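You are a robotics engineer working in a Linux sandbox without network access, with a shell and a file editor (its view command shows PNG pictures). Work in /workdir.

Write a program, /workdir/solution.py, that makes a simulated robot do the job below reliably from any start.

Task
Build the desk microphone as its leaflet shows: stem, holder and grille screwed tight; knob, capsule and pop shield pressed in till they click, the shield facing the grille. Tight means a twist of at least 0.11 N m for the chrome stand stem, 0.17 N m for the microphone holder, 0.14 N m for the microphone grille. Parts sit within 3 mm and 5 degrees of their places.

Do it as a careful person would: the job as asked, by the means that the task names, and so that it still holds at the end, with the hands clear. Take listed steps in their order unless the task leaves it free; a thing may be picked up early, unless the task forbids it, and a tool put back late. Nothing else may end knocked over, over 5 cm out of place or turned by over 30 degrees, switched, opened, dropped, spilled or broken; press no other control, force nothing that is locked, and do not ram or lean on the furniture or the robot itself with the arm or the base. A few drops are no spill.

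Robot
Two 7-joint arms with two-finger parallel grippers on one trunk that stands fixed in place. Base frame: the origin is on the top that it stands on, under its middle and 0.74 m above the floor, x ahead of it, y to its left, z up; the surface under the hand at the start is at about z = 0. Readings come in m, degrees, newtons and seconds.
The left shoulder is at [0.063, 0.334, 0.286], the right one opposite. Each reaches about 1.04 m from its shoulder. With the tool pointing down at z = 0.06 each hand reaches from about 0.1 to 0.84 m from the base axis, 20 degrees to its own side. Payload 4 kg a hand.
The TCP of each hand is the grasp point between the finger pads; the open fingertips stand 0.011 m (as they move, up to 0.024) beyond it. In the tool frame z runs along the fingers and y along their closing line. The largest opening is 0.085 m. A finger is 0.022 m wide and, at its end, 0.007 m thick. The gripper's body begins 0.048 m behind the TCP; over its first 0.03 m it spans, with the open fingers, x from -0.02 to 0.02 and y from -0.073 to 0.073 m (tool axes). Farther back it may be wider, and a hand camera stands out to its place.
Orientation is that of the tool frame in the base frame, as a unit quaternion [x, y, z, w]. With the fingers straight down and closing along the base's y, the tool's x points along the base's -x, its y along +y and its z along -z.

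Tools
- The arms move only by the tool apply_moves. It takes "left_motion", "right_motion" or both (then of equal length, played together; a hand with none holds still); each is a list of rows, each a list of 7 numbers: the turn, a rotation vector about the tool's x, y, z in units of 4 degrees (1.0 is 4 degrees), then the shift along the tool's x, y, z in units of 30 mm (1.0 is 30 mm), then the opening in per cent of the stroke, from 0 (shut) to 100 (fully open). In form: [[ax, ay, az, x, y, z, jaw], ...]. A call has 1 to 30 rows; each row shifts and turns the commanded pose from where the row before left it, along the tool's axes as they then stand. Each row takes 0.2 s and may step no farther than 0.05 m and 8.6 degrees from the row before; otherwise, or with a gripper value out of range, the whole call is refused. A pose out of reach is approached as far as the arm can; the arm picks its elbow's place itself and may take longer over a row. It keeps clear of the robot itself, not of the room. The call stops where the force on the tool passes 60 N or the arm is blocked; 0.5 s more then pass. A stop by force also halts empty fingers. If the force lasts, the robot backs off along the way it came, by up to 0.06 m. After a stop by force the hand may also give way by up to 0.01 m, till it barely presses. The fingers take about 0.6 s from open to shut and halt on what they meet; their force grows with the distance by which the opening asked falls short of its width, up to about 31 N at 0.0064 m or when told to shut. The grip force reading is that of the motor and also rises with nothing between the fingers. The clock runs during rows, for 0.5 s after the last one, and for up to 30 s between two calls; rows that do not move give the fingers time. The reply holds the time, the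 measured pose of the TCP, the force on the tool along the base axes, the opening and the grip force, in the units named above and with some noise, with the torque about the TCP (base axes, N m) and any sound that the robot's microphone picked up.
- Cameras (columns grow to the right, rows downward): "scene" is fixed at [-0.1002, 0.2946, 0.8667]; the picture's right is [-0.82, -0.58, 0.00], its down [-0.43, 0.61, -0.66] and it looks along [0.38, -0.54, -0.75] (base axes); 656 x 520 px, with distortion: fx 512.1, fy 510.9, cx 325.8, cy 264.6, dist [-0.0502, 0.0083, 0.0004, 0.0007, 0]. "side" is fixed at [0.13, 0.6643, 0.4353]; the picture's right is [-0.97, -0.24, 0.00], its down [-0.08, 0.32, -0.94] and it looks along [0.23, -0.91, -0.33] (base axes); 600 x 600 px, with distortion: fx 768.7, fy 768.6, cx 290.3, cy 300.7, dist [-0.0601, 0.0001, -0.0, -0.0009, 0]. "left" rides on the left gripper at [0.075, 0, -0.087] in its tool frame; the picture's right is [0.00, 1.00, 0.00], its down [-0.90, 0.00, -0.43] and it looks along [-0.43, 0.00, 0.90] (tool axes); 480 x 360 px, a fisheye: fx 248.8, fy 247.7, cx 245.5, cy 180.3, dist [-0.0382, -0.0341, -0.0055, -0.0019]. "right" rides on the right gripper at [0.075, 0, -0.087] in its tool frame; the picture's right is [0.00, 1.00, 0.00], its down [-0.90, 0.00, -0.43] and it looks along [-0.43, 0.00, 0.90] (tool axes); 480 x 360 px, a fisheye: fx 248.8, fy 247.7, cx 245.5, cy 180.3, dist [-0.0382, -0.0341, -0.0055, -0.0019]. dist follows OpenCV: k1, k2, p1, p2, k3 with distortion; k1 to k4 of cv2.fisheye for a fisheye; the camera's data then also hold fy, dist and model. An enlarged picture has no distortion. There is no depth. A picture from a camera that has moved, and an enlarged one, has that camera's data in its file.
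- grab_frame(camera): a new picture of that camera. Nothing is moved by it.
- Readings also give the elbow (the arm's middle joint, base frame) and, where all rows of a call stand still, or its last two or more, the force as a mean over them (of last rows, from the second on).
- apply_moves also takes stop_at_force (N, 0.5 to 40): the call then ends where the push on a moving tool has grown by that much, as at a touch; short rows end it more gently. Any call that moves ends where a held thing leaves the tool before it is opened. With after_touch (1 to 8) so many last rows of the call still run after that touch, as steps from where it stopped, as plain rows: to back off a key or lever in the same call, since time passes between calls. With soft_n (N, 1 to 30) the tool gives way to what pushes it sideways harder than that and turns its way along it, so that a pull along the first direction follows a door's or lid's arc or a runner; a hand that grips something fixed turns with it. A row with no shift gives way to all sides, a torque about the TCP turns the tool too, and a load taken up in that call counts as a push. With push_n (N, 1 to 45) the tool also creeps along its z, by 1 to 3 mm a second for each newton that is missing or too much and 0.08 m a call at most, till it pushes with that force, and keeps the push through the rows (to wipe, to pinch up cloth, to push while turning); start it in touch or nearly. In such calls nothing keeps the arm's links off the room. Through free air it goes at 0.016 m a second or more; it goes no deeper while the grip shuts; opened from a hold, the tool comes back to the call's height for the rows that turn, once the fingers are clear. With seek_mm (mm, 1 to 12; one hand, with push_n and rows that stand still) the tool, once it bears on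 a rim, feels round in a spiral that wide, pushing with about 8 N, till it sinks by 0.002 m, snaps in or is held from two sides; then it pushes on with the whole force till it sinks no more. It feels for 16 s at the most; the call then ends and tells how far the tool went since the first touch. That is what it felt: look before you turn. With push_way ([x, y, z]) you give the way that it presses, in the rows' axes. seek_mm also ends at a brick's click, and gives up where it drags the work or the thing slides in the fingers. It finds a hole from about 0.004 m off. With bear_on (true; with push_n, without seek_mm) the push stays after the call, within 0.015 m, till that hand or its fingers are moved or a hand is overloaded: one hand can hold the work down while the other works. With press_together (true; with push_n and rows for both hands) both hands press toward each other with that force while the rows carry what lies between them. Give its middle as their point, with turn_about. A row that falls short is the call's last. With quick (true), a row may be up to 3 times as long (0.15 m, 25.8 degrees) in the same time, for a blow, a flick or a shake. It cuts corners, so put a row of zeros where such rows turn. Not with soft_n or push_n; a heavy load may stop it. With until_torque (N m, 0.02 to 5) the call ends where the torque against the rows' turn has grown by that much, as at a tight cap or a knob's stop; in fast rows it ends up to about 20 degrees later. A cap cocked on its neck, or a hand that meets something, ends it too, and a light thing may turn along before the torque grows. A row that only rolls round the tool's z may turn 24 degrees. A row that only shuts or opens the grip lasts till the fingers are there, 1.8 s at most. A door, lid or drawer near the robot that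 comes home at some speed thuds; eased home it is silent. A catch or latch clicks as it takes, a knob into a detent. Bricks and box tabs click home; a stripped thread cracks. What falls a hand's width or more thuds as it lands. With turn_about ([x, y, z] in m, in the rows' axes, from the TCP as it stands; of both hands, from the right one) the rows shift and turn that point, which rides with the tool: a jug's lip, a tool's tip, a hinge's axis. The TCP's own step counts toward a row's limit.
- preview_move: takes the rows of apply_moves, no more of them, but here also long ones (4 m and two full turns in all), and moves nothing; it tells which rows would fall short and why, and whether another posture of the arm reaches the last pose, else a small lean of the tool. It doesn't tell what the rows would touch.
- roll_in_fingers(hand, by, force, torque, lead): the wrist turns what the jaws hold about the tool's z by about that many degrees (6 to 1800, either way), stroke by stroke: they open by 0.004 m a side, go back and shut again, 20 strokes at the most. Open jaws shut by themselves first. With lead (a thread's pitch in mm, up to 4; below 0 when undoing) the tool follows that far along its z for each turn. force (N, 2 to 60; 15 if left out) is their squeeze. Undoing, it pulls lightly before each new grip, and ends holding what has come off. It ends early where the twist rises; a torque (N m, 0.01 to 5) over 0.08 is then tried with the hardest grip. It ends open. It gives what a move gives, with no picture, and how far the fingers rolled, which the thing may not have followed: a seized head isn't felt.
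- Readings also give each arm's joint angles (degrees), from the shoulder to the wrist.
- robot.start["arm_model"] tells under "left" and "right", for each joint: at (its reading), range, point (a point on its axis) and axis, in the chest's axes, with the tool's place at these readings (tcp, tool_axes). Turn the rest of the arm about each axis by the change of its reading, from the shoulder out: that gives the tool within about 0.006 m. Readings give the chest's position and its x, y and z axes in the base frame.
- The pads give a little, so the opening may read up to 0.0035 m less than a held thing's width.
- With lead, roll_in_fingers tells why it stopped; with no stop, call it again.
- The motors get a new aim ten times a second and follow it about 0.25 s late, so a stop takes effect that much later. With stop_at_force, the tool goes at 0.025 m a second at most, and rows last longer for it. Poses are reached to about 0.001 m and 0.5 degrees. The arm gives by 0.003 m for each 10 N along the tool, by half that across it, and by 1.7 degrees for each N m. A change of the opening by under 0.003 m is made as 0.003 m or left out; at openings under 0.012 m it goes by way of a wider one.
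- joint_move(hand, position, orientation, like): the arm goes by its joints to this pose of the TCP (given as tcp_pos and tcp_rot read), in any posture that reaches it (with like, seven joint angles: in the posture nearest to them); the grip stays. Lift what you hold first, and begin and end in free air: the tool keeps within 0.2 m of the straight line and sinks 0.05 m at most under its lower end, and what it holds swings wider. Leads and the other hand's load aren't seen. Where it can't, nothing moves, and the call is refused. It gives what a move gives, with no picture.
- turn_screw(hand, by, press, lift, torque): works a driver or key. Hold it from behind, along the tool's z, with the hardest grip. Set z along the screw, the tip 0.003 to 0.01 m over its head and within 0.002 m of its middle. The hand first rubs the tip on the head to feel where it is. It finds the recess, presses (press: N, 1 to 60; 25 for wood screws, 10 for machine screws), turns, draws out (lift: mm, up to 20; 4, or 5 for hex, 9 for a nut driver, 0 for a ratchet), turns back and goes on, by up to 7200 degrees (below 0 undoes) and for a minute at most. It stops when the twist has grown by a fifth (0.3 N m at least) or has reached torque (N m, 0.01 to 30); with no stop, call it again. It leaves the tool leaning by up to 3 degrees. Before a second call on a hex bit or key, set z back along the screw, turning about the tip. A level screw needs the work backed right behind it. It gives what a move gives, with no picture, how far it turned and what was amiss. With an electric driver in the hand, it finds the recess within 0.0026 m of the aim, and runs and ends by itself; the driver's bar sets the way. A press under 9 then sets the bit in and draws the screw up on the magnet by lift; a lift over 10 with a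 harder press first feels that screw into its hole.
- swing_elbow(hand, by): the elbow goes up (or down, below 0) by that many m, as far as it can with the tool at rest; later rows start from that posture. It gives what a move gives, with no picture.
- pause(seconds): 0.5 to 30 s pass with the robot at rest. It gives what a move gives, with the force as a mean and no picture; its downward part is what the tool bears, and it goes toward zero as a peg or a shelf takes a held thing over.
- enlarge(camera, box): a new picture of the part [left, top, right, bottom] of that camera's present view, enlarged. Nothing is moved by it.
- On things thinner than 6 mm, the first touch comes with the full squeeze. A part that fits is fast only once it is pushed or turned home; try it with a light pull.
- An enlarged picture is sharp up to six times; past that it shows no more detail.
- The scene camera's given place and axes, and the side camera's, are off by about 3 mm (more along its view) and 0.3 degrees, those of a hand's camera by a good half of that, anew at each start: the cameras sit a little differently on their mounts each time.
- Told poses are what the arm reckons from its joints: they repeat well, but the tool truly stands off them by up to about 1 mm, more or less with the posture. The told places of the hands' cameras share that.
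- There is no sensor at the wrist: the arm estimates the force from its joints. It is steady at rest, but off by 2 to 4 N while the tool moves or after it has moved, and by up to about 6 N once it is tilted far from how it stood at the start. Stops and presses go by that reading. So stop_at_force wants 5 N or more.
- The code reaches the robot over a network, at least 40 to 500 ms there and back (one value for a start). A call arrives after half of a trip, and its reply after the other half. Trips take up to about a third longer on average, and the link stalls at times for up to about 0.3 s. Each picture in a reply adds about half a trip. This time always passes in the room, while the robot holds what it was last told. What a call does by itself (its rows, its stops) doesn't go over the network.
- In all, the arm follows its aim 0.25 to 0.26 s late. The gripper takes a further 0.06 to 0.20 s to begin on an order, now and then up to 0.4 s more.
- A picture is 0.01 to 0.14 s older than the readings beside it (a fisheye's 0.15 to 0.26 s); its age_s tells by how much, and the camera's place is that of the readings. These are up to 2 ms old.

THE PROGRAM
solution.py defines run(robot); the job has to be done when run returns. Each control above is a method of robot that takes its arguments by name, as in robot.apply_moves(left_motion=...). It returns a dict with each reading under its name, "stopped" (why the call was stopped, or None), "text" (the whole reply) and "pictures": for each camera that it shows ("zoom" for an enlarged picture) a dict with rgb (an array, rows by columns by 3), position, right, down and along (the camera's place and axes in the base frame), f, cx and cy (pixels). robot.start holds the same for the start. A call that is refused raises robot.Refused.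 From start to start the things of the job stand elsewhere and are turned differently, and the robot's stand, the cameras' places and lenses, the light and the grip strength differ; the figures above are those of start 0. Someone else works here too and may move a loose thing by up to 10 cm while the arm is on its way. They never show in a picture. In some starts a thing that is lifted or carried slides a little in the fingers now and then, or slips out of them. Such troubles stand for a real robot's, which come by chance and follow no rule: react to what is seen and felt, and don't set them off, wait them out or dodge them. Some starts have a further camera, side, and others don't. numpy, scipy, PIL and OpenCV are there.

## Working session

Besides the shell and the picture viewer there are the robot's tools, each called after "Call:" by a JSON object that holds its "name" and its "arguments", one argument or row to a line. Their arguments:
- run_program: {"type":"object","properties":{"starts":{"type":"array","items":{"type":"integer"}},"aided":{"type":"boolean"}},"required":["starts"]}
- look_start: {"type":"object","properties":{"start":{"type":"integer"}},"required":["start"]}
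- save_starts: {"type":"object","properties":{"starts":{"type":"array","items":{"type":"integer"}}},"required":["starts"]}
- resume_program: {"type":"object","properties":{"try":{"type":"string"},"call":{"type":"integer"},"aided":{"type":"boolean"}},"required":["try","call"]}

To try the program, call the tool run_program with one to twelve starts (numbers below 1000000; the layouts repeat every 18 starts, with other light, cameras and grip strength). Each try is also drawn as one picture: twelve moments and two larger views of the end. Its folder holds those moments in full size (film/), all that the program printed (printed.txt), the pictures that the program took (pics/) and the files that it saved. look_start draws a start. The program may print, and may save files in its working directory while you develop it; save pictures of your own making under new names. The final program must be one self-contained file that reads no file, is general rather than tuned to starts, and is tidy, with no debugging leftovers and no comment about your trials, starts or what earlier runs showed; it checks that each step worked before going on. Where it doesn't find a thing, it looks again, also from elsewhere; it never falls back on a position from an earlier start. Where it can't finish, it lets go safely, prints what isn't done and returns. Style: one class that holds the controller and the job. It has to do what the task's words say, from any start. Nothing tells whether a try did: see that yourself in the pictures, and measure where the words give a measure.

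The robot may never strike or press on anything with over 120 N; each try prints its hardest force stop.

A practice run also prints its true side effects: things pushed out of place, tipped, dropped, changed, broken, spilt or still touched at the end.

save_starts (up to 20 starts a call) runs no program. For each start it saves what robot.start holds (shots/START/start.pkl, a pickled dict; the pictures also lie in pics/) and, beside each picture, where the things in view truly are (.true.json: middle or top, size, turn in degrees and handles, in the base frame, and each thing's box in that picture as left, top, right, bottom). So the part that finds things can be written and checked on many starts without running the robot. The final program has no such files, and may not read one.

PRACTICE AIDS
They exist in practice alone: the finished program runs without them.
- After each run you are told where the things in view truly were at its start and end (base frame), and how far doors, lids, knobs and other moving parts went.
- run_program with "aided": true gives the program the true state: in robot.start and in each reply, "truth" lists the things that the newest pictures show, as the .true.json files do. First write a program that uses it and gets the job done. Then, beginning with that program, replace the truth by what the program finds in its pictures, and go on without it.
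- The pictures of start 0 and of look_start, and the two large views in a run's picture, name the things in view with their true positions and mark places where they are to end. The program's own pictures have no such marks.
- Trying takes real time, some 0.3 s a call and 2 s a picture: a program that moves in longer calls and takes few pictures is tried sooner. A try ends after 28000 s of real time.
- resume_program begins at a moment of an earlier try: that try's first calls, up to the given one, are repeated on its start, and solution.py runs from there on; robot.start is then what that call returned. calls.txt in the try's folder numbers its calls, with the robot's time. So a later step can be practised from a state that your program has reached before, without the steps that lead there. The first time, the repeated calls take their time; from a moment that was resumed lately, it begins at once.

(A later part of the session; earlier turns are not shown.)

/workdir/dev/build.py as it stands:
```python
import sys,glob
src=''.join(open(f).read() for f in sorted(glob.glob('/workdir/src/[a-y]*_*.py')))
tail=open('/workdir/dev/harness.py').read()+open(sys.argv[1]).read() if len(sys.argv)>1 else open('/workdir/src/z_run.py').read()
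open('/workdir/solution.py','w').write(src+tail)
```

```bash
cd /workdir && cat src/f_find.py src/g_handle.py
```

```text
    def overview(self, way):
        """Pictures of the whole work area from four places high above it, with the cameras on this side."""
        views = []
        for hand in sorted(HANDS, key=lambda hand: abs(self.tool(hand)[1, 3])):
            self.use(hand)
            for y in {"left": (0.33, 0.08), "right": (-0.17, -0.42, -0.7)[:2 + ("board" in self.things)]}[hand]:
                stations = [pose((x, y, 0.44), pointing_down(way)) for x in (0.34, 0.39)]
                if self.reach(hand, stations, [0, 5]) is not None:
                    views += [self.shoot(hand, np.array([x, y + aside, 0]), 0.17) for x in (0.17, 0.42) for aside in (-0.12, 0.12)]
        return [view for view in views if view]

    def calibrate(self, hand):
        """Learns how a camera sits on its hand by rolling it over the base; tells where that hand has the base."""
        self.use(hand)
        base, views = self.things["base"], []
        over = [pose(base[:3, 3] + height * UP, pointing_down(way)) for height in (0.16, 0.2) for way in range(0, 360, 30)]
        require(self.reach(hand, over, np.repeat([0, 3], 12)) is not None, f"the {hand} hand cannot get over the base")
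        for wrist in np.sign(self.joints(hand)[6] + 0.01) * np.array([120, 0, -120]):
            if self.roll(hand, wrist):
                views.append(self.shoot(hand, middle_of("base", base), 0.1))
        require(len(views) > 1, f"the {hand} wrist has no room to roll over the base")
        for coarsest in (0.0008, 0.0003):
            base = fit(MODELS["base"], base, views, (0.002, 0.002, 0.0003, 0.001, 0.001, 0.01),
                       mount_spread=(0.0015,) * 3 + (0.003,) * 3, coarsest=coarsest)
        require(likeness(MODELS["base"], base, views) > SURE, f"the {hand} camera does not see the base clearly")
        self.mount_error[hand] = inverse(views[0].told) @ views[0].place
        return base

    def put_base(self, place):
        """Takes the base, with all that is fitted on it, to stand level on the board at this place."""
        self.things["base"] = pose([*place[:2, 3], BOARD_TOP], frame(UP, place[:3, 0]))
        self.things.update({name: self.seat(name) for name in self.fitted})

    def seat(self, name):
        return self.things["base"] @ pose(SEATS[name].at)

    def built(self, *ignore):
        """Solids that cover the parts fitted so far."""
        return [solid for name in self.fitted if name not in ignore for solid in solids(name, self.things[name])]

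    def survey(self):
        """Finds the leaflet, the base, its board and the parts, and calibrates both cameras."""
        views = []
        for _ in range(3):
            views += self.overview(next(self.sides))
            seen, leaflet = find_leaflet(views)
            found, base = find_base(views, solids("leaflet", leaflet)) if seen > LIKELY else (0, None)
            if found > SURE:
                break
        require(found > SURE, "the leaflet and the base are not to be seen")
        self.put_base(base)
        board = fit(MODELS["board"], self.things["base"] @ pose(-BASE_ON_BOARD), views, STANDING)
        cloth = find_cloth(views)
        self.clutter = [heap(cloth, 0.05)] if len(cloth) > 10 else []
        self.things.update(leaflet=leaflet, wall=pose((board[0, 3] + 0.4, 0, 0)), board=board)
        self.locate(views)
        bases = [self.calibrate(hand) for hand in sorted(HANDS, key=lambda hand: abs(self.tool(hand)[1, 3]))]
        self.put_base(blend(*bases, 0.5))
        self.things["board"] = pose([*(board + self.things["base"] - base)[:2, 3], 0], frame(UP, board[:3, 0]))

    def ground(self, points):
        """The height of what a thing would rest on at these points."""
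        on_board = within(transform(inverse(self.things["board"]), points), [(-0.115, -0.3), (0.115, 0.3)])
        on_base = np.linalg.norm((points - self.things["base"][:3, 3])[..., :2], axis=-1) < 0.08
        return on_board * BOARD_TOP + on_base * BASE_TOP

    def match_near(self, name, point, views, span):
        """The likeness and pose of a loose part that rests within a span of a point."""
        levels = np.unique(self.ground(point + (span + 0.6 * MODELS[name].size) * CIRCLE))
        places = [resting(name, rotation, [*point[:2], level]) for rotation in attitudes(name) for level in levels]
        return best_match(MODELS[name], places, views, span, LOOSE, self.known(name, "board") + self.robot_solids("left", alone=True))

    def doubts(self, name, place):
        """How often a closer look has not shown a part at this place."""
        return sum(other == name and np.linalg.norm(point - middle_of(name, place)) < 0.03 for other, point in self.decoys)

    def candidates(self, name, views):
        """Yields the likeness and pose of each thing that may be this loose part, and whether it was seen from one side only."""
        if name == "shield":
            for place in (self.things["board"] @ pose(STAND_AT), self.seat(name)):
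                yield *spun_shield(place, facing_shield(views, place)), False
        mark, tried = name if name in SHAPES else "disc", []
        blinds = self.known(name, "board", "wall", "base") + self.robot_solids("left", alone=True)
        for masks in (self.known(name, "board", "wall"), self.known(name, "board", "wall", "base")):
            points = sightings(MODELS[mark], views, 0.006 + 0.7 * min(MODELS[mark].lathes[0][0].profile.max(0)), masks)
            points = [point for point in points if within(transform(inverse(self.things["board"]), point), TABLE)
                      and all(np.linalg.norm(point - other) > 0.005 for other in tried)]
            for point, shown in [(point, shown) for point in points[:20] if (shown := facing(views, point, blinds))][:7]:
                tried.append(point)
                seen, place = self.match_near(mark, point, shown, 0.012 + 0.5 * MODELS[mark].size)
                if seen > LIKELY and name == "shield":
                    seen, place = whole_shield(place, views)
                    seen *= clearance(part_spheres(name, place)[None, :, :3], 0.0, self.built())[0] > -0.004
                yield seen, place, len(shown) < 2

    def match_anywhere(self, name, views):
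        """The pose of the most credible sighting of a loose part, or None."""
        best = (0.0, None)
        for seen, place, one_sided in self.candidates(name, views):
            if seen > LIKELY:
                astray = not within(transform(inverse(self.things["board"]), middle_of(name, place)), ROUND_THE_BOARD)
                best = max(best, (seen * 0.7 ** (astray + one_sided + 2 * self.doubts(name, place)), place), key=score)
            if best[0] > max(CERTAIN, CONVINCING[name]):
                break
        return best[1]

    def locate(self, views):
        """Finds the loose parts in pictures of the whole work area."""
        loose = [name for name in ("shield", *SHAPES) if name not in self.fitted]
        for name in loose:
            self.things.pop(name, None)
        for name in loose:
            place = self.match_anywhere(name, views)
            if place is not None:
                self.things[name] = place

    def look_round(self, wanted=None):
        """Finds the base and all loose parts anew, and looks from other sides until the wanted one is among them."""
        for _ in range(4):
            views = self.overview(next(self.sides))
            seen, base = find_base(views, solids("leaflet", self.things["leaflet"]), "knob" in self.fitted)
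            if seen > SURE and gap(base, self.things["base"])[0] > 0.004:
                self.put_base(base)
            self.locate(views)
            if wanted is None or wanted in self.things:
                return
        require(False, f"the {wanted} is not to be seen")

    def vantages(self, name, views):
        """Tool poses from which a camera sees all of a part, well away from where these pictures were taken."""
        middle, size = middle_of(name, self.things[name]), MODELS[name].size
        marks, blinds = middle + 0.6 * min(size, 0.03) * CIRCLE[::4], self.obstacles("left", name, "board", alone=True)[1:]
        tools, costs = [], []
        for height, lead, way in product((0.1, 0.14, 0.19, 0.26, 0.34), (0, -0.075, 0.06), range(0, 360, 30)):
            tool = pose(middle + (height + 0.5 * size) * UP + lead * heading(way), pointing_down(way))
            eye = (tool @ CAMERA_MOUNT)[:3, 3]
            if all(angle_between(eye - middle, view.place[:3, 3] - middle) > 22 for view in views):
                tools.append(tool)
                costs.append(15 * height + 10 * abs(lead) + 2 * hidden(eye, marks, blinds).sum())
        return np.array(tools), np.array(costs)

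    def close_looks(self, name):
        """Yields close and wide pictures of where a part is taken to be: from two sides, then from a third as well."""
        tools, costs = self.vantages(name, [])
        efforts = {hand: (self.best_postures(hand, tools[::5], alone=True)[1] + costs[::5]).min() + abs(self.tool(hand)[1, 3])
                   for hand in HANDS}
        middle, close, wide = middle_of(name, self.things[name]), [], []
        for hand in sorted(HANDS, key=efforts.get):
            if len(close) < 2:
                self.use(hand)
                self.set_jaws(hand, FULL_OPENING)
                while len(close) < 3 and self.reach(hand, *self.vantages(name, close)) is not None:
                    close.append(self.shoot(hand, middle, MODELS[name].size + 0.02, self.built()))
                    if name not in self.fastened:
                        wide.append(self.shoot(hand, middle, 0.16))
                    if len(close) > 1:
                        yield close, wide
        require(close, f"no camera can get near the {name}")
        if len(close) == 1:
            yield close, wide

    def examine(self, name):
        """Looks at a loose part closely; tells whether it and its neighbours are still there."""
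        model, place = MODELS[name], self.things[name]
        middle, needed = middle_of(name, place), max(CONVINCING[name] * 0.87 ** self.doubts(name, place), SURE)
        for views, wide in self.close_looks(name):
            if name in SHAPES:
                place = fit(model, place, views, LOOSE)
                seen, place = max((likeness(model, place, views), place), self.match_near(name, middle, views, 0.018), key=score)
                seen, place = polished(model, seen, place, views)
            else:
                seen, place = spun_shield(place, views)
            if not LIKELY < seen < needed + 0.1:
                break
        missing = [other for other in SHAPES if other != name and not self.still_there(other, wide)]
        if seen > needed:
            self.things[name] = self.squared(name, place, views) if name in SHAPES else place
        else:
            missing.append(name)
        self.decoys += [(other, middle_of(other, self.things[other])) for other in missing]
        return not missing

    def find_on_seat(self, name):
        """The pose of a part that is on or just over its seat, or None."""
        model, seat, elsewhere = MODELS[name], self.seat(name), self.things.get(name)
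        self.things[name] = seat
        for views, _ in self.close_looks(name):
            fits = [fit(model, shifted(seat, rise * UP), views, LOOSE) for rise in np.arange(0, SEATS[name].entry + 0.004, 0.004)]
            seen, place = max(((likeness(model, option, views), option) for option in fits), key=score)
            if name == "shield":
                seen, place = spun_shield(place, views)
            if seen > CONVINCING[name]:
                self.things[name] = place
                return place
        del self.things[name]
        self.things.update({} if elsewhere is None else {name: elsewhere})
        return None

    def squared(self, name, place, views):
        """A part's pose, set level on the ground where the pictures agree that it rests so."""
        tilt, middle = angle_between(place[:3, 2], UP), middle_of(name, place)
        level = min((0, BOARD_TOP, BOARD_TOP + BASE_TOP), key=lambda z: abs(middle[2] - depth_below(name, place[:3, :3]) - z))
        if min(tilt, 180 - tilt) < 4 and abs(middle[2] - MODELS[name].middle[2] - level) < 0.003:
            place = resting(name, frame(np.sign(place[2, 2]) * UP), np.array([*middle[:2], level]))
            return fit(MODELS[name], place, views, (0.001, 0.001, 0.0003, 1e-4, 1e-4, 1e-4), coarsest=0.0002)
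        return pose(place[:3, 3], frame(place[:3, 2], UP))

    def still_there(self, name, views):
        """False if pictures that show all of a loose part's place do not show the part."""
        if name in self.fitted or name not in self.things or self.doubts(name, self.things[name]):
            return True
        model, place, blinds = MODELS[name], self.things[name], self.known(name, "board", "base")
        marks = transform(place, model.inside[::6])
        views = [view for view in views if in_sight(view, project(view, marks)).all()
                 and not hidden(view.place[:3, 3], marks, blinds + view.robot).any()]
        return not views or likeness(model, fit(model, place, views, LOOSE, coarsest=0.0006), views) > 0.1

    # ------------------------------------------------------------ picking up and setting down

    def free_grips(self, name, width, opening, grips, costs):
        """The cheapest of these grips for each way of pointing that the things round the part leave room for."""
        obstacles, spheres = self.obstacles("left", name, alone=True), hand_spheres(width, opening)
        tools, fingers = self.things[name] @ grips, slice(len(PALM), None)
        centres = carried_by(tools, spheres)
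        room = np.minimum(clearance(centres[:, fingers], spheres[fingers, 3], obstacles),
                          clearance(centres[:, :len(PALM)], PALM[:, 3], obstacles) - 0.005)
        costs = np.where(room > 0.001, costs + 300 * np.maximum(0.004 - room, 0) + 30 * np.maximum(0.02 - room, 0), np.inf)
        if name != "shield" and "shield" in self.things:
            costs += 100 * np.maximum(0.025 - clearance(centres, spheres[:, 3], solids("shield", self.things["shield"])), 0)
        order = np.argsort(costs)[:np.isfinite(costs).sum()]
        order = order[np.sort(np.unique(grips[order, :3, :3].round(3).reshape(-1, 9) + 0.0, axis=0, return_index=True)[1])]
        for distance, least in ((0.015, 0.001), (0.035, 0.004), (HOVER, 0.006)):
            order = order[clearance(carried_by(backed_off(tools[order], distance), spheres), spheres[:, 3], obstacles) > least]
        return grips[order[:60]], costs[order[:60]]

    def fitters(self, name):
        """The hands that can hold a part from above on its seat."""
        grip, width = grips_from_above(name)[0][0], GRIPS[name].width
        return [hand for hand in HANDS if np.isfinite(self.spins_on_seat(hand, name, grip, width, None)[1].min())]

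    def free_spots(self, hand, name, near, takers):
        """Level places with room round them and over them that one of the takers reaches; the handiest first."""
        ys = self.things["board"][1, 3] + np.arange(-0.42, 0.43, 0.02)
        grid = np.stack(np.meshgrid(np.arange(0.15, 0.48, 0.02), ys, [0.0]), -1).reshape(-1, 3)
        grid[:, 2] = self.ground(grid)
        level = (self.ground(grid[:, None] + (MODELS[name].size + 0.008) * CIRCLE) == grid[:, 2:]).all(1)
        others = self.obstacles(hand, name, "board", alone=True)[1:] + solids("board", self.things["board"])[1:]
        room = clearance(grid[:, None] + np.outer([0.012, 0.05, 0.13, 0.22], UP), np.array([0.045, 0.045, 0.07, 0.07]), others)
        aways = {side: np.linalg.norm((grid - arm.point[0])[:, :2], axis=1) for side, arm in self.arms.items()}
        usable = level & (room > 0) & np.any([(aways[side] > 0.28) & (aways[side] < 0.68) for side in takers], 0)
        cost = (30 * (0.06 - room) + 1.5 * np.linalg.norm(grid - near, axis=1) + 2 * np.linalg.norm(grid - self.things["base"][:3, 3], axis=1)
                + 10 * np.maximum(np.abs(aways[hand] - 0.44) - 0.16, 0))
        for earlier in [spot for other, spot in self.used_spots if other == name][:-1]:
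            cost += np.linalg.norm((grid - earlier)[:, :2], axis=1) < 0.08
        spots = []
        for spot in grid[usable][np.argsort(cost[usable])]:
            if len(spots) < 10 and all(np.linalg.norm(spot - other) > 0.06 for other in spots):
                spots.append(spot)
        return spots

    def places_to_set(self, hand, name, grip, width, tilt, near):
        """Poses of a part at which this hand can set it down from a grip at a tilt, and their costs; the best first."""
        rotation = frame(standing_way(grip, tilt), (0.01, 1, 0.02)).T
        spots = self.free_spots(hand, name, near, (self.fitters(name) if tilt == 0 else None) or HANDS)
        require(spots, f"there is no free spot for the {name}")
        places = np.array([resting(name, turn(UP, way) @ rotation, spot) for spot in spots for way in range(0, 360, 20)])
        spheres = hand_spheres(width + FINGER_ROOM)
        others = self.obstacles(hand, name, "board", alone=True)[1:] + solids("board", self.things["board"])[1:]
        room = clearance(carried_by(places @ grip, spheres), spheres[:, 3], others)
        cost = np.repeat(np.arange(len(spots)) * 0.15, 18) + np.where(room > 0.015, 30 * (0.06 - room), np.inf)
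        cost += self.best_postures(hand, places @ grip, alone=True)[1]
        if tilt == 90:
            next_grip = pose(MODELS[name].middle, pointing_down(0)) @ pose(rotation=turn((0, 1, 0), 45))
            tools = np.array([pose(place[:3, 3], frame(place[:3, 2], -UP)) @ next_grip for place in places])
            room = clearance(carried_by(tools, PALM), PALM[:, 3], others)
            cost += np.where(room > 0.02, np.minimum(*[self.best_postures(side, tools, alone=True)[1] for side in HANDS]), np.inf)
        order = np.argsort(cost)[:np.isfinite(cost).sum()]
        return places[order], cost[order]

    def spins_on_seat(self, hand, name, grip, width, tilt):
        """The turns about its axis that a part may have on its seat, and their costs for this hand and grip."""
        ways = np.arange(0, 360, 15)
        if name == "shield":
            ways = ways[np.abs(wrapped(2 * ways)) <= (0 if tilt is None else 120)]
        spins = np.array([pose(rotation=turn(UP, way)) for way in ways])
        tools, spheres = self.seat(name) @ spins @ grip, hand_spheres(width + FINGER_ROOM)
        others = self.obstacles(hand, name, *(["base", *self.fitted] if name in SHAPES else []), alone=True)
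        room = clearance(carried_by(tools, spheres), spheres[:, 3], others)
        joints, costs = self.best_postures(hand, tools, alone=True)
        costs += np.where(room > 0.003, 60 * (0.06 - room) + np.abs(joints[:, 6] + 40) / 60, np.inf)
        return spins, costs + 5 * (name == "shield" and tilt is None) * (ways > 0)

    def onward_cost(self, hand, name, grip, width, tilt):
        """What it costs this hand to take a part in this grip to where it goes next."""
        if tilt is None or name == "shield":
            return self.spins_on_seat(hand, name, grip, width, tilt)[1].min()
        return self.places_to_set(hand, name, grip, width, tilt, self.things[name][:3, 3])[1].min(initial=np.inf)

    def plan_pick(self, name, choices):
        """Ways to take a part with one of these sets of grips: hand, grip, posture over it, and where it goes next."""
        place = self.things[name]
        for (tilt, width, grips, costs), finger_room in ((c, room) for c in choices for room in (FINGER_ROOM, FINGER_ROOM / 2)):
            opening = min(width + finger_room, FULL_OPENING)
            grips, costs = self.free_grips(name, width, opening, grips, costs) if len(grips) else (grips, costs)
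            options = []
            for hand in HANDS if len(grips) else ():
                joints, cost = self.best_postures(hand, backed_off(place @ grips, HOVER), alone=True)
                below, reached = solve_joints(self.arms[hand], place @ grips, joints)
                cost += costs + np.where(reached, strain(self.arms[hand], below), np.inf)
                cost += 4 * (name == "grille" and tilt is None and hand == STEADYING_HAND)
                options += [(cost[k] + self.onward_cost(hand, name, grips[k], width, tilt) / 2, hand, grips[k], joints[k])
                            for k in np.argsort(cost)[:8] if np.isfinite(cost[k])]
            for cost, hand, grip, joints in sorted(options, key=score):
                if np.isfinite(cost):
                    yield SimpleNamespace(hand=hand, grip=grip, joints=joints, width=width, opening=opening, tilt=tilt)

    def pick(self, name, choices):
        """Closes a hand on a part with one of these sets of grips; tells which hand."""
        for plan in self.plan_pick(name, choices):
            self.use(plan.hand)
            self.set_jaws(plan.hand, plan.opening)
            if self.travel(plan.hand, backed_off(self.things[name] @ plan.grip, HOVER), plan.joints):
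                self.take(name, plan)
                return plan.hand
        require(False, f"no hand finds room round the {name}")

    def take(self, name, plan):
        """From over a part: looks once more, goes down and closes the pads on it."""
        hand, place = plan.hand, self.things[name]
        model = MODELS["collar" if plan.width == COLLAR_WIDTH else name]
        views = [self.shoot(hand, transform(place, model.middle), model.size + 0.012, self.built())]
        place = fit(model, place, views, (0.0015, 0.0015, 0.0002, 0.002, 0.002, 0.01), coarsest=0.0003)
        require(likeness(model, place, views) > LIKELY, f"the {name} is no longer where it was")
        tool = place @ plan.grip
        self.line(hand, backed_off(tool, HOVER))
        self.way_back[hand] = plan.opening, backed_off(tool, HOVER)
        require(self.line(hand, tool, stop_at_force=8), f"the fingers met something on their way round the {name}")
        self.trim(hand, tool)
        held = squeezed(name, inverse(self.tool(hand)) @ place)
        self.set_jaws(hand, 0)
        self.settle()
        require(-0.005 < self.width(hand) - plan.width < 0.003, f"the pads did not close on the {name}")
        self.load[hand] = SimpleNamespace(name=name, place=held, width=plan.width, tilt=plan.tilt, free=False,
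                                          thrust=self.upthrust(hand))
        del self.things[name]

    def lift(self, hand, height=HOVER):
        self.load[hand].free, self.way_back[hand] = True, None
        self.line(hand, backed_off(self.aim[hand], height), speed=0.1)

    def holds(self, hand):
        self.settle()
        return self.width(hand) > max(self.load[hand].width - 0.006, 0.002)

    def see_load(self, hand):
        """Sees how the part sits in the fingers now, as it may slide or turn between the pads; tells if that is clear."""
        load, pads, best = self.load[hand], pose(0.013 * UP), (0.0, None)
        require(self.holds(hand), f"the {load.name} slipped out of the fingers")
        model, spread = MODELS[load.name if load.name in SHAPES else "collar"], (0.001, 0.0003, 0.001, 0.003, 0.03, 0.003)
        view = self.shoot(hand, transform(self.tool(hand) @ load.place, model.middle), model.size + 0.02)
        view.carried, down = [], -way_out(view.tool)
        slips = list(product(np.outer((0, 0.004, 0.008, 0.013, -0.004), down), (0, -8, 8)))
        rare_slips = list(product([view.tool[:3, :3] @ (x, 0, z) for x, z in product(np.arange(-0.012, 0.013, 0.004), repeat=2)],
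                                  (0, -12, 12)))
        if load.name == "shield" and load.tilt is None:
            spread, rare_slips = (0.001, 0.001, 1e-4, 1e-4, 1e-4, 1e-4), [(0, swing) for swing in np.arange(-12, 12.1, 0.5)]
            slips = [(0, swing) for swing in np.arange(-5, 5.1, 0.5)]
        for options in (slips, rare_slips):
            for shift, swing in options if best[0] < CERTAIN else ():
                start = shifted(view.tool @ pads @ pose(rotation=turn((0, 1, 0), swing)) @ inverse(pads) @ load.place, shift)
                place = fit(model, start, [view], spread, view.tool[:3, :3])
                best = max(best, (evidence(model, place, [view]) * (0.9 if np.any(shift) or swing else 1), place), key=score)
        if best[0] > SURE:
            load.place = inverse(view.tool) @ best[1]
        return best[0] > SURE

    def withdraw(self, hand):
        """Opens the fingers and takes them back out the way that they came."""
        opening, tool = self.way_back[hand]
        self.set_jaws(hand, opening)
        self.line(hand, tool, speed=0.08)
        self.way_back[hand] = None

    def let_go(self, hand, place):
        """Leaves the held part where it is, which is at about this pose."""
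        load = self.load[hand]
        self.things[load.name], self.load[hand] = place, None
        retreat = backed_off if load.name in SHAPES else drawn_back
        self.way_back[hand] = min(load.width + FINGER_ROOM, FULL_OPENING), retreat(self.aim[hand], HOVER)
        self.withdraw(hand)

    def set_down(self, hand):
        """Sets the held part down at a free spot, at the tilt that its grip was chosen for; the shield in its socket."""
        load = self.load[hand]
        name, grip, tilt = load.name, inverse(load.place), load.tilt or 0
        if name == "shield":
            return self.let_go(hand, self.feed(hand, name))
        places, costs = self.places_to_set(hand, name, grip, load.width, tilt, self.tool(hand)[:3, 3])
        chosen = self.reach(hand, backed_off(places @ grip, 0.04), costs, 0.012) if len(places) else None
        require(chosen is not None, f"there is no free spot for the {name}")
        doubt = 0 if self.see_load(hand) else 0.015
        grip = inverse(load.place)
        under = overhang(name, grip[None], hand_spheres(load.width, load.width + FINGER_ROOM), tilt)[0]
        tool = shifted(places[chosen] @ grip, max(under + 0.001, 0) * UP)
        self.line(hand, backed_off(tool, 0.03))
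        if self.line(hand, shifted(tool, 0.004 * UP), stop_at_force=8):
            self.trim(hand, shifted(tool, 0.004 * UP))
            self.line(hand, shifted(self.aim[hand], -(0.004 + doubt) * UP), speed=0.01, stop_at_force=5)
        self.settle()
        self.used_spots.append((name, middle_of(name, places[chosen])))
        self.let_go(hand, places[chosen])

    def fetch(self, name):
        """Gets a part into a hand, held from above; a part that lies otherwise is first stood up."""
        for _ in range(8):
            if name not in self.things or not self.examine(name):
                self.look_round(name)
                continue
            hand = self.pick(name, grip_choices(name, self.things[name]))
            self.lift(hand)
            require(self.see_load(hand), f"the {name} is not to be seen in the fingers")
            if self.load[hand].tilt is None:
                return hand
            self.set_down(hand)
        require(False, f"the {name} does not come to stand where it can be taken")
```

```bash
cd /workdir && cat src/h_fit.py src/i_job.py src/z_run.py; cat dev/harness.py dev/x3.py
```

```text
    # ------------------------------------------------------------ fitting

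    def sight_seat(self, hand, name):
        """Where a part's seat is, as this hand's camera has it from where it stands."""
        on = SEATS[name].on
        model, place = MODELS[on], self.things[on]
        views = [self.shoot(hand, middle_of(on, place), model.size + 0.015, self.built(on))]
        sway = 0.004 if on == "body" else 0.0005
        found = fit(model, place, views, (0.0015, 0.0015, 0.001, sway, sway, 0.01))
        require(evidence(model, found, views) > SURE, f"the {on} is not to be seen where it should be")
        seat = found @ inverse(place) @ self.seat(name)
        if on == "base":
            self.put_base(found)
        return pose(seat[:3, 3], frame(UP, self.things["base"][:3, 0]))

    def bring(self, hand, name):
        """Takes the held part to just over what takes it; tells the pose that it is to have on its seat."""
        load, entry = self.load[hand], SEATS[name].entry
        spins, costs = self.spins_on_seat(hand, name, inverse(load.place), load.width, load.tilt)
        tools = self.seat(name) @ spins @ inverse(load.place)
        chosen = self.reach(hand, [shifted(tool, (entry + 0.04) * UP) for tool in tools], costs, 0.012)
        require(chosen is not None, f"the {hand} hand cannot bring the {name} over its seat")
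        if name == "shield" and load.tilt is None and self.see_load(hand):
            self.gauge_shield(hand)
        require(self.see_load(hand), f"the {name} is not to be seen in the fingers")
        seat = self.sight_seat(hand, name) @ spins[chosen]
        tool = seat @ inverse(load.place)
        pads = finger_spheres(load.width)
        pads = pads[pads[:, 2] > 0]
        under = clearance(carried_by((self.seat(name) @ spins[chosen] @ inverse(load.place))[None], pads), pads[:, 3],
                          self.built() + solids("base", self.things["base"])[:1])
        square = angle_between(load.place[:3, 2], -UP) < 2 and np.hypot(*load.place[:2, 3]) < 0.0015
        require(under[0] > -0.0005 and (square or name not in TIGHT), f"the {name} sits askew in the fingers")
        self.line(hand, shifted(tool, (entry + 0.004) * UP), speed=0.06, stop_at_force=8)
        self.trim(hand, shifted(tool, (entry + 0.004) * UP), 0.0003)
        return seat

    def bear_down(self, hand, force, **options):
        self.call("apply_moves", **{hand + "_motion": [self.row(hand)] * 6}, push_n=force,
                  push_way=(-self.aim[hand][2, :3]).tolist(), **options)
        self.aim[hand] = self.tool(hand)

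    def ease(self, hand):
        """Draws a pushing tool up till its force reads about as it did in free air."""
        for _ in range(4):
            push = self.upthrust(hand) - self.load[hand].thrust
            if push > 4:
                self.call("apply_moves", **{hand + "_motion": [self.row(hand, shift=self.aim[hand][2, :3] * (push - 2) / 2400)]})
        self.aim[hand] = self.tool(hand)

    def rise(self, hand, seat):
        """How high the held part is over its seat."""
        self.settle()
        return (self.tool(hand) @ self.load[hand].place - seat)[2, 3]

    def lower(self, hand, seat):
        self.load[hand].thrust = self.upthrust(hand)
        self.line(hand, shifted(self.aim[hand], -(self.rise(hand, seat) + 0.003) * UP), speed=0.012, stop_at_force=5)

    def gauge_shield(self, hand):
        """Touches the base with the shield's foot, which the camera cannot see, to learn how far down it hangs."""
        load, start = self.load[hand], self.aim[hand]
        beside = self.things["base"] @ pose(SOCKET_AT + [0, 0.014, 0])
        self.line(hand, shifted(start, (beside - self.tool(hand) @ load.place)[:3, 3] + 0.02 * UP), speed=0.06)
        self.lower(hand, shifted(beside, -0.012 * UP))
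        load.place = load.place @ pose(-self.rise(hand, beside) * UP)
        self.line(hand, start, speed=0.06)

    def enter(self, hand, name, seat):
        """Lowers the held part to where its thread or catch bears it, feeling for the way where it sticks."""
        def deep():
            return "snap" in self.heard or self.rise(hand, seat) < SEATS[name].catch + 0.0013

        self.lower(hand, seat)
        for force in (10, 14):
            if not deep():
                self.bear_down(hand, force, seek_mm=3)
                self.ease(hand)
        return deep() or (self.see_load(hand) and deep())

    def press(self, hand, name):
        for force in (12, 18, 24, 30, 36):
            if "snap" not in self.heard:
                self.bear_down(hand, force)
        self.ease(hand)
        require("snap" in self.heard, f"the {name} does not click in")

    def hold_body(self, hand, screwing):
        """Takes the body from the side, under the other hand, so that it cannot spin along with the grille."""
        body, spheres, arm = self.things["body"], hand_spheres(WIDE_OF_BODY, GRIPS["body"].width), self.arms[hand]
        tools, costs = grips_on_the_waist(body)
        turning = hand_spheres(GRIPS["grille"].width + FINGER_ROOM)
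        swept = [cylinder(*transform(self.tool(screwing), np.outer([z - radius, z + radius], UP)), np.hypot(x, y) + radius)
                 for x, y, z, radius in turning if radius]
        obstacles = self.obstacles(hand, "body", alone=True) + swept
        for distance in np.linspace(0, SIDE_APPROACH, 6):
            room = clearance(carried_by(drawn_back(tools, distance), spheres), spheres[:, 3], obstacles)
            costs = costs + np.where(room > 0.003, 20 * np.maximum(0.02 - room, 0), np.inf)
        tools, costs = tools[np.isfinite(costs)], costs[np.isfinite(costs)]
        joints, reachable = self.best_postures(hand, drawn_back(tools, SIDE_APPROACH))
        for distance in np.linspace(SIDE_APPROACH, 0, 5)[1:]:
            joints, reached = solve_joints(arm, drawn_back(tools, distance), joints)
            clear = self.room(hand, joints, PALM, self.obstacles(hand))[1] > 0.015
            costs += np.where(reached & clear, strain(arm, joints) / 4, np.inf)
        self.set_jaws(hand, WIDE_OF_BODY)
        chosen = self.reach(hand, drawn_back(tools, SIDE_APPROACH), costs, 0.015)
        require(chosen is not None, f"the {hand} hand finds no way to the body")
        self.way_back[hand] = WIDE_OF_BODY, self.aim[hand]
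        tool = tools[chosen]
        self.line(hand, drawn_back(tool, 0.05), speed=0.08)
        views = [self.shoot(hand, middle_of("body", body), 0.07, self.built("body"))]
        found = fit(MODELS["body"], body, views, (0.0003, 0.0015, 0.0003, 1e-4, 1e-4, 1e-4), frame(UP, tool[:3, 2]))
        tool = shifted(tool, (found - body)[:3, 3] * [1, 1, 0])
        self.line(hand, drawn_back(tool, 0.05))
        require(self.line(hand, tool, stop_at_force=8), "the fingers met something on their way round the body")
        self.trim(hand, tool)
        self.set_jaws(hand, 0)
        self.settle()
        require(abs(self.width(hand) - GRIPS["body"].width) < 0.004, "the pads did not close on the body")

    def screw(self, hand, name):
        """Rolls a part down its thread till the twist is well over what the task asks."""
        helper = HANDS[hand == "left"]
        self.ease(hand)
        for bout in range(3):
            if name == "grille" and bout == 1:
                self.hold_body(helper, hand)
            stop = self.call("roll_in_fingers", hand=hand, by=720, lead=PITCH_MM, force=15, torque=1.45 * TIGHT[name])["stopped"]
            self.aim[hand] = self.tool(hand)
            if stop:
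                break
        require("torque asked for" in (stop or ""), f"the {name} does not come tight")
        if self.way_back[helper]:
            self.withdraw(helper)

    def feed(self, hand, name):
        """Lowers the held part into or onto what takes it; tells the pose that it is to have there."""
        for _ in range(2 if name in SHAPES else 4):
            seat = self.bring(hand, name)
            if self.enter(hand, name, seat):
                self.load[hand].free = False
                return seat
            self.lift(hand, SEATS[name].entry + 0.04 - self.rise(hand, seat))
        require(False, f"the {name} does not find its way in")

    def fasten(self, hand, name):
        if name in CLICKING:
            self.press(hand, name)
        elif name in TIGHT:
            self.screw(hand, name)
        else:
            self.ease(hand)
        self.fastened.append(name)
        self.let_go(hand, self.seat(name))

    def empty_hands(self):
        """Leaves both hands empty and drawn back, whatever they were about."""
        for hand in sorted(HANDS, key=lambda hand: bool(self.load[hand])):
            load, self.aim[hand] = self.load[hand], self.tool(hand)
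            if load and not self.holds(hand):
                self.load[hand] = None
                if self.tool(hand)[2, 3] < TALLEST_THING:
                    self.way_back[hand] = self.width(hand), backed_off(self.aim[hand], HOVER)
            elif load and load.free:
                self.lift(hand, 0.04)
                self.set_down(hand)
            elif load:
                self.let_go(hand, self.tool(hand) @ load.place)
            if self.way_back[hand]:
                self.withdraw(hand)

    def advance(self, name, place):
        """Does what is still to do for a part that was seen at this pose on its seat, or not there at all."""
        rise, fast = np.inf, name in self.fastened
        if place is not None:
            offset = middle_of(name, place) - middle_of(name, self.seat(name))
            faces = name in SHAPES or abs(angle_between(place[:3, 1], self.seat(name)[:3, 0]) - 90) < 4
            if faces and np.hypot(*offset[:2]) < 0.003 + MODELS[name].size / 40 and angle_between(place[:3, 2], UP) < 4:
                rise = offset[2]
        if fast and rise < 0.0025 + 0.001 * (self.fastened.count(name) > 1):
            self.fitted.append(name)
            self.things[name] = self.seat(name)
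        elif rise < SEATS[name].catch + 0.002 or (fast and place is not None and name in (*TIGHT, *CLICKING)):
            self.fasten(self.pick(name, [(None, GRIPS[name].width, *grips_from_above(name))]), name)
        else:
            self.heard, self.fastened = "", list(self.fitted)
            hand = self.fetch(name)
            self.feed(hand, name)
            self.fasten(hand, name)

    def fit_part(self, name):
        """Works on a part till it is fast and is seen on its seat; after any trouble it looks at everything anew."""
        troubled = False
        for attempt in range(14):
            try:
                if troubled:
                    self.empty_hands()
                    self.look_round()
                    troubled = False
                self.advance(name, self.find_on_seat(name) if attempt else None)
            except (RuntimeError, self.robot.Refused) as trouble:
                print(f"Trouble with the {name}: {trouble}.")
                troubled = True
            if name in self.fitted:
                return
        require(False, f"the {name} could not be fitted")

    # ------------------------------------------------------------ the whole job

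    def attempt(self, step, *arguments):
        """Runs a step and tells whether it worked."""
        try:
            step(*arguments)
        except (RuntimeError, self.robot.Refused) as trouble:
            print(f"Trouble: {trouble}.")
            return False
        return True

    def put_straight_down(self, hand):
        """The last resort for a part in the fingers: lowers it till it touches something, and opens."""
        self.line(hand, shifted(self.aim[hand], -self.tool(hand)[2, 3] * UP), stop_at_force=6)
        self.let_go(hand, self.tool(hand) @ self.load[hand].place)

    def stand_clear(self):
        self.attempt(self.empty_hands)
        for hand in HANDS:
            if self.load[hand]:
                self.attempt(self.put_straight_down, hand)
        for hand in sorted(HANDS, key=lambda hand: abs(self.tool(hand)[1, 3])):
            self.attempt(self.park, hand)

    def build(self):
        if any(self.attempt(self.survey) for _ in range(3)):
            for name in SEATS:
                if name not in self.fitted and not self.attempt(self.fit_part, name):
                    break
        self.stand_clear()
        undone = [name for name in SEATS if name not in self.fitted]
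        print(f"Not done: fitting the {', '.join(undone)}." if undone else "The microphone is built.")


def run(robot):
    MicrophoneBuilder(robot).build()

# ---- dev harness
import pickle, os, time as _time, traceback
np.set_printoptions(precision=2, suppress=True, linewidth=200)
class Dev(MicrophoneBuilder):
    troubles = 0; most = 4; ncalls = 0; shots = []; tag = ''; log = None
    def note(self, *a):
        print(f'[{self.ncalls} {self.state["time"]:.0f}s]', *a, file=Dev.log, flush=True)
    def call(self, control, **arguments):
        self.ncalls += 1
        if self.ncalls > 1400: self.checkpoint('long'); raise KeyError('too many calls')
        try:
            r = super().call(control, **arguments)
        except self.robot.Refused as e:
            self.ncalls -= 1
            self.note('REFUSED', control, str(e)[:200]); raise
        if 'truth' in r: self.truth = {**getattr(self, 'truth', {}), **{t['name']: t for t in r['truth']}} if isinstance(r['truth'], list) else r['truth']
        opts = {k: v for k, v in arguments.items() if not k.endswith('motion') and k not in ('like', 'orientation', 'position', 'box', 'push_way')}
        extra = [l for l in r.get('text', '').split('\n') if any(w in l.lower() for w in ('sound', 'heard', 'click', 'thud', 'crack'))]
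        if r.get('stopped') or extra or control == 'roll_in_fingers' or 'seek_mm' in arguments:
            self.note(control, opts, r.get('fingers rolled', ''), 'STOP:', (r.get('stopped') or '').split(';')[0][:150], extra)
        print(self.ncalls, control, opts, r.get('text', '')[:1500], file=Dev.full, flush=True)
        return r
    def shoot(self, hand, point, radius, blinds=()):
        v = super().shoot(hand, point, radius, blinds)
        if v is not None:
            Dev.shots.append(dict(rgb=v.rgb, f=v.f, centre=v.centre, told=v.told, tool=v.tool, opening=v.opening, hand=hand, carried=v.carried,
                                  tag=self.tag, call=self.ncalls, err=self.mount_error[hand], point=point))
        return v
    def checkpoint(self, name):
        d = {k: v for k, v in vars(self).items() if k not in ('robot', 'clutter', 'sides')}
        d['state'] = {k: v for k, v in d['state'].items() if k != 'pictures'}
        d['cloth'] = [c.corners for c in self.clutter]
        pickle.dump(d, open(f'ck_{name}.pkl', 'wb')); self.note('ck', name)
    def see_load(self, hand):
        before = self.load[hand].place; Dev.most_edges = 0
        r = super().see_load(hand); l = self.load[hand]
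        self.note('load', l.name, 'seen %.2f' % Dev.most_edges, 'foot', l.place[:3, 3] * 1000, 'axis', np.degrees(l.place[:2, 2]), 'moved %.2f mm %.1f deg' % (gap(before, l.place)[0] * 1000, gap(before, l.place)[1]), 'w %.1f' % (self.width(hand) * 1000))
        return r
    def examine(self, name):
        self.tag = name; Dev.best = 0; r = super().examine(name)
        if name in self.things: Dev.best = _likeness(MODELS[name], self.things[name], Dev.close)
        self.note('examine', name, r, 'seen %.2f' % Dev.best, *((middle_of(name, self.things[name]) * 1000, 'tilt %.1f' % angle_between(self.things[name][:3, 2], UP)) if name in self.things else ()), '' if r else [d[0] for d in self.decoys])
        return r
    def close_looks(self, name):
        for c, w in super().close_looks(name):
            Dev.close = c; yield c, w
    def find_on_seat(self, name):
        Dev.best = 0; r = super().find_on_seat(name)
        self.note('on seat', name, 'seen %.2f' % Dev.best, *(() if r is None else ((middle_of(name, r) - middle_of(name, self.seat(name))) * 1000, 'tilt %.1f' % angle_between(r[:3, 2], UP), 'yaw %.1f' % wrapped(2 * (azimuth(r[:3, 0]) - azimuth(self.seat(name)[:3, 0]))).__truediv__(2))))
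        return r
    def take(self, name, plan):
        self.note('take', name, plan.hand, plan.tilt, 'slant %.0f' % angle_between((self.things[name] @ plan.grip)[:3, 2], -UP), 'w %.0f/%.0f' % (plan.width * 1000, plan.opening * 1000)); super().take(name, plan)
    def set_jaws(self, hand, opening):
        if opening == 0: self.shoot(hand, transform(self.tool(hand), 0.02 * UP), 0.07)
        super().set_jaws(hand, opening)
    def sight_seat(self, hand, name):
        old = self.seat(name); r = super().sight_seat(hand, name); self.note('seat', name, (r - old)[:3, 3] * 1000, 'seen %.2f' % Dev.edges); return r
    def look_round(self, wanted=None):
        self.note('look_round', wanted); self.tag = 'survey'; super().look_round(wanted)
        self.note('found', {n: (middle_of(n, p) * 1000).round().astype(int).tolist() for n, p in self.things.items() if n in SEATS and n not in self.fitted})
    def off(self, hand):
        return (self.tool(hand) @ self.load[hand].place - self.dev_seat)[:3, 3] * 1000 if self.load[hand] and hasattr(self, 'dev_seat') else ''
    def enter(self, hand, name, seat):
        self.dev_seat, self.hand = seat, hand; self.checkpoint(name + 'over')
        r = super().enter(hand, name, seat); self.note('entered', r, self.off(hand), self.state[hand + '_ft_force']); return r
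    def bear_down(self, hand, force, **o):
        before = self.off(hand); r = super().bear_down(hand, force, **o); self.note('bore', force, before, self.off(hand), self.state[hand + '_ft_force']); return r
    def hold_body(self, hand, screwing):
        self.checkpoint('hold'); super().hold_body(hand, screwing)
        self.note('holding', self.tool(hand)[:3, 3] * 1000, self.tool(hand)[:3, 2], self.tool(hand)[2, 0], self.state[hand + '_ft_force'], self.width(hand))
    def fit_part(self, name):
        super().fit_part(name); self.checkpoint(name)
    def empty_hands(self):
        self.checkpoint('trouble%d' % self.ncalls); Dev.troubles += len(self.fitted) < 8
        if Dev.troubles > Dev.most: raise KeyError('too many troubles')
        super().empty_hands()

_likeness, _evidence, _require = likeness, evidence, require
def likeness(*a):
    r = _likeness(*a); Dev.best = max(getattr(Dev, 'best', 0), r); return r
def evidence(*a):
    Dev.edges = _evidence(*a); Dev.most_edges = max(getattr(Dev, 'most_edges', 0), Dev.edges); return Dev.edges
def require(condition, otherwise):
    if not condition and Dev.log: print('   FAILED:', otherwise, file=Dev.log, flush=True)
    _require(condition, otherwise)

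def begin(robot):
    Dev.log = open('log.txt', 'w'); Dev.full = open('full.txt', 'w')
    if robot.start['time'] > 0:
        d = pickle.load(open([l for l in open('/workdir/dev/resume.txt').read().split() if os.getcwd().split('_')[-1] + '/' in l][-1], 'rb'))
        b = Dev.__new__(Dev); vars(b).update({'way_back': dict(left=None, right=None), 'decoys': [], 'used_spots': [], 'fastened': list(d['fitted']), **d}); b.robot = robot; b.sides = cycle((180, 90, 270, 0)); b.clutter = [heap(c, 0.05) for c in d['cloth']]
        b.state.update(robot.start); return b, True
    return Dev(robot), False

def run(robot):
    b, resumed = begin(robot)
    try:
        script(b, resumed)
    except Exception:
        b.note(traceback.format_exc()); print(traceback.format_exc().strip().split('\n')[-1])
    finally:
        pickle.dump(dict(views=Dev.shots), open('data.pkl', 'wb'))

def script(b, resumed):
    Dev.most = 6
    if not resumed:
        b.tag = 'survey'; b.survey(); b.checkpoint('survey')
    for name in SEATS:
        if name not in b.fitted:
            b.fit_part(name)
    b.stand_clear(); print('built')
```

```bash
cd /workdir && cp -r src /tmp/src_026 && python3 dev/build.py && cat > /tmp/lint.py <<'E'
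import ast,re,collections,builtins,symtable
s=open('/workdir/solution.py').read(); t=ast.parse(s)
loads=collections.Counter(n.id for n in ast.walk(t) if isinstance(n,ast.Name) and isinstance(n.ctx,ast.Load))
attrs=collections.Counter(n.attr for n in ast.walk(t) if isinstance(n,ast.Attribute) and isinstance(n.ctx,ast.Load))
top=[]
for n in t.body:
    if isinstance(n,(ast.FunctionDef,ast.ClassDef)): top.append(n.name)
    elif isinstance(n,ast.Assign): top+=[x.id for tg in n.targets for x in ast.walk(tg) if isinstance(x,ast.Name) and isinstance(x.ctx,ast.Store)]
    elif isinstance(n,(ast.Import,ast.ImportFrom)): top+=[(a.asname or a.name) for a in n.names]
print('unused top',[n for n in top if not loads[n]])
for c in t.body:
    if isinstance(c,ast.ClassDef):
        print('unused methods',[m.name for m in c.body if isinstance(m,ast.FunctionDef) and not attrs[m.name] and m.name!='__init__'])
for f in ast.walk(t):
    if isinstance(f,ast.FunctionDef):
        st={x.id for x in ast.walk(f) if isinstance(x,ast.Name) and isinstance(x.ctx,ast.Store)}|{a.arg for a in f.args.args}
        ld={x.id for x in ast.walk(f) if isinstance(x,ast.Name) and isinstance(x.ctx,ast.Load)}
        u=st-ld-{'_','self'}
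        if u: print('unused in',f.name,u)
def walk(tb):
    for sy in tb.get_symbols():
        if sy.is_global() and sy.is_referenced() and sy.get_name() not in top and not hasattr(builtins,sy.get_name()): print('undefined',tb.get_name(),sy.get_name())
    for c in tb.get_children(): walk(c)
walk(symtable.symtable(s,'s','exec'))
print('stored attrs unused',{n.attr for n in ast.walk(t) if isinstance(n,ast.Attribute) and isinstance(n.ctx,ast.Store)}-set(attrs))
L=s.split('\n'); print(collections.Counter(min(len(l)//5*5,150) for l in L if len(l)>115))
for i,l in enumerate(L):
    if len(l)>125: print(i+1,len(l),l.strip()[:150])
E
python3 /tmp/lint.py
```

```text
unused top ['PAD_LENGTH', 'run']
unused methods []
unused in matches {'total'}
unused in hold_body {'reachable'}
undefined top a
undefined top name
undefined top shape
undefined top at
undefined top rise
undefined top entry
undefined top catch
undefined top on
undefined top x
undefined top y
undefined top line
undefined top z
undefined top width
undefined top low
undefined top high
undefined top tips
stored attrs unused set()
Counter({115: 40, 120: 35, 125: 19, 130: 4, 140: 1})
414 127 middle=(0, 0, 0), inside=[(x, y, BOARD_TOP) for x in (-0.1, 0.1) for y in np.linspace(-0.28, 0.28, 9)])
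704 128 place = pose(middle + axes @ change[:3], Rotation.from_rotvec(axes @ change[3:6]).as_matrix()) @ shifted(place, -middle)
914 128 best = max(best, best_shield([start @ spin for start in (place, *leans[:8:2]) for spin in spins[1:]], views), key=score)
1326 128 return halvings > 0 and all(self.hop(hand, end, halvings - 1) for end in ((self.joints(hand) + joints) / 2, joints))
1394 128 opening=self.width(hand), robot=self.robot_solids(hand), blinds=blinds, blurred={}, covered=None,
1405 131 views += [self.shoot(hand, np.array([x, y + aside, 0]), 0.17) for x in (0.17, 0.42) for aside in (-0.12, 0.12)]
1467 134 return best_match(MODELS[name], places, views, span, LOOSE, self.known(name, "board") + self.robot_solids("left", alone=True))
1474 129 """Yields the likeness and pose of each thing that may be this loose part, and whether it was seen from one side only."""
1541 126 efforts = {hand: (self.best_postures(hand, tools[::5], alone=True)[1] + costs[::5]).min() + abs(self.tool(hand)[1, 3])
1565 129 seen, place = max((likeness(model, place, views), place), self.match_near(name, middle, views, 0.018), key=score)
1584 130 fits = [fit(model, shifted(seat, rise * UP), views, LOOSE) for rise in np.arange(0, SEATS[name].entry + 0.004, 0.004)]
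1598 126 level = min((0, BOARD_TOP, BOARD_TOP + BASE_TOP), key=lambda z: abs(middle[2] - depth_below(name, place[:3, :3]) - z))
1629 127 order = order[clearance(carried_by(backed_off(tools[order], distance), spheres), spheres[:, 3], obstacles) > least]
1644 127 room = clearance(grid[:, None] + np.outer([0.012, 0.05, 0.13, 0.22], UP), np.array([0.045, 0.045, 0.07, 0.07]), others)
1647 142 cost = (30 * (0.06 - room) + 1.5 * np.linalg.norm(grid - near, axis=1) + 2 * np.linalg.norm(grid - self.things["base"][:3, 3], axis=1)
1672 130 cost += np.where(room > 0.02, np.minimum(*[self.best_postures(side, tools, alone=True)[1] for side in HANDS]), np.inf)
1698 128 for (tilt, width, grips, costs), finger_room in ((c, room) for c in choices for room in (FINGER_ROOM, FINGER_ROOM / 2)):
1759 129 rare_slips = list(product([view.tool[:3, :3] @ (x, 0, z) for x, z in product(np.arange(-0.012, 0.013, 0.004), repeat=2)],
1870 129 self.call("apply_moves", **{hand + "_motion": [self.row(hand, shift=self.aim[hand][2, :3] * (push - 2) / 2400)]})
1950 129 stop = self.call("roll_in_fingers", hand=hand, by=720, lead=PITCH_MM, force=15, torque=1.45 * TIGHT[name])["stopped"]
```

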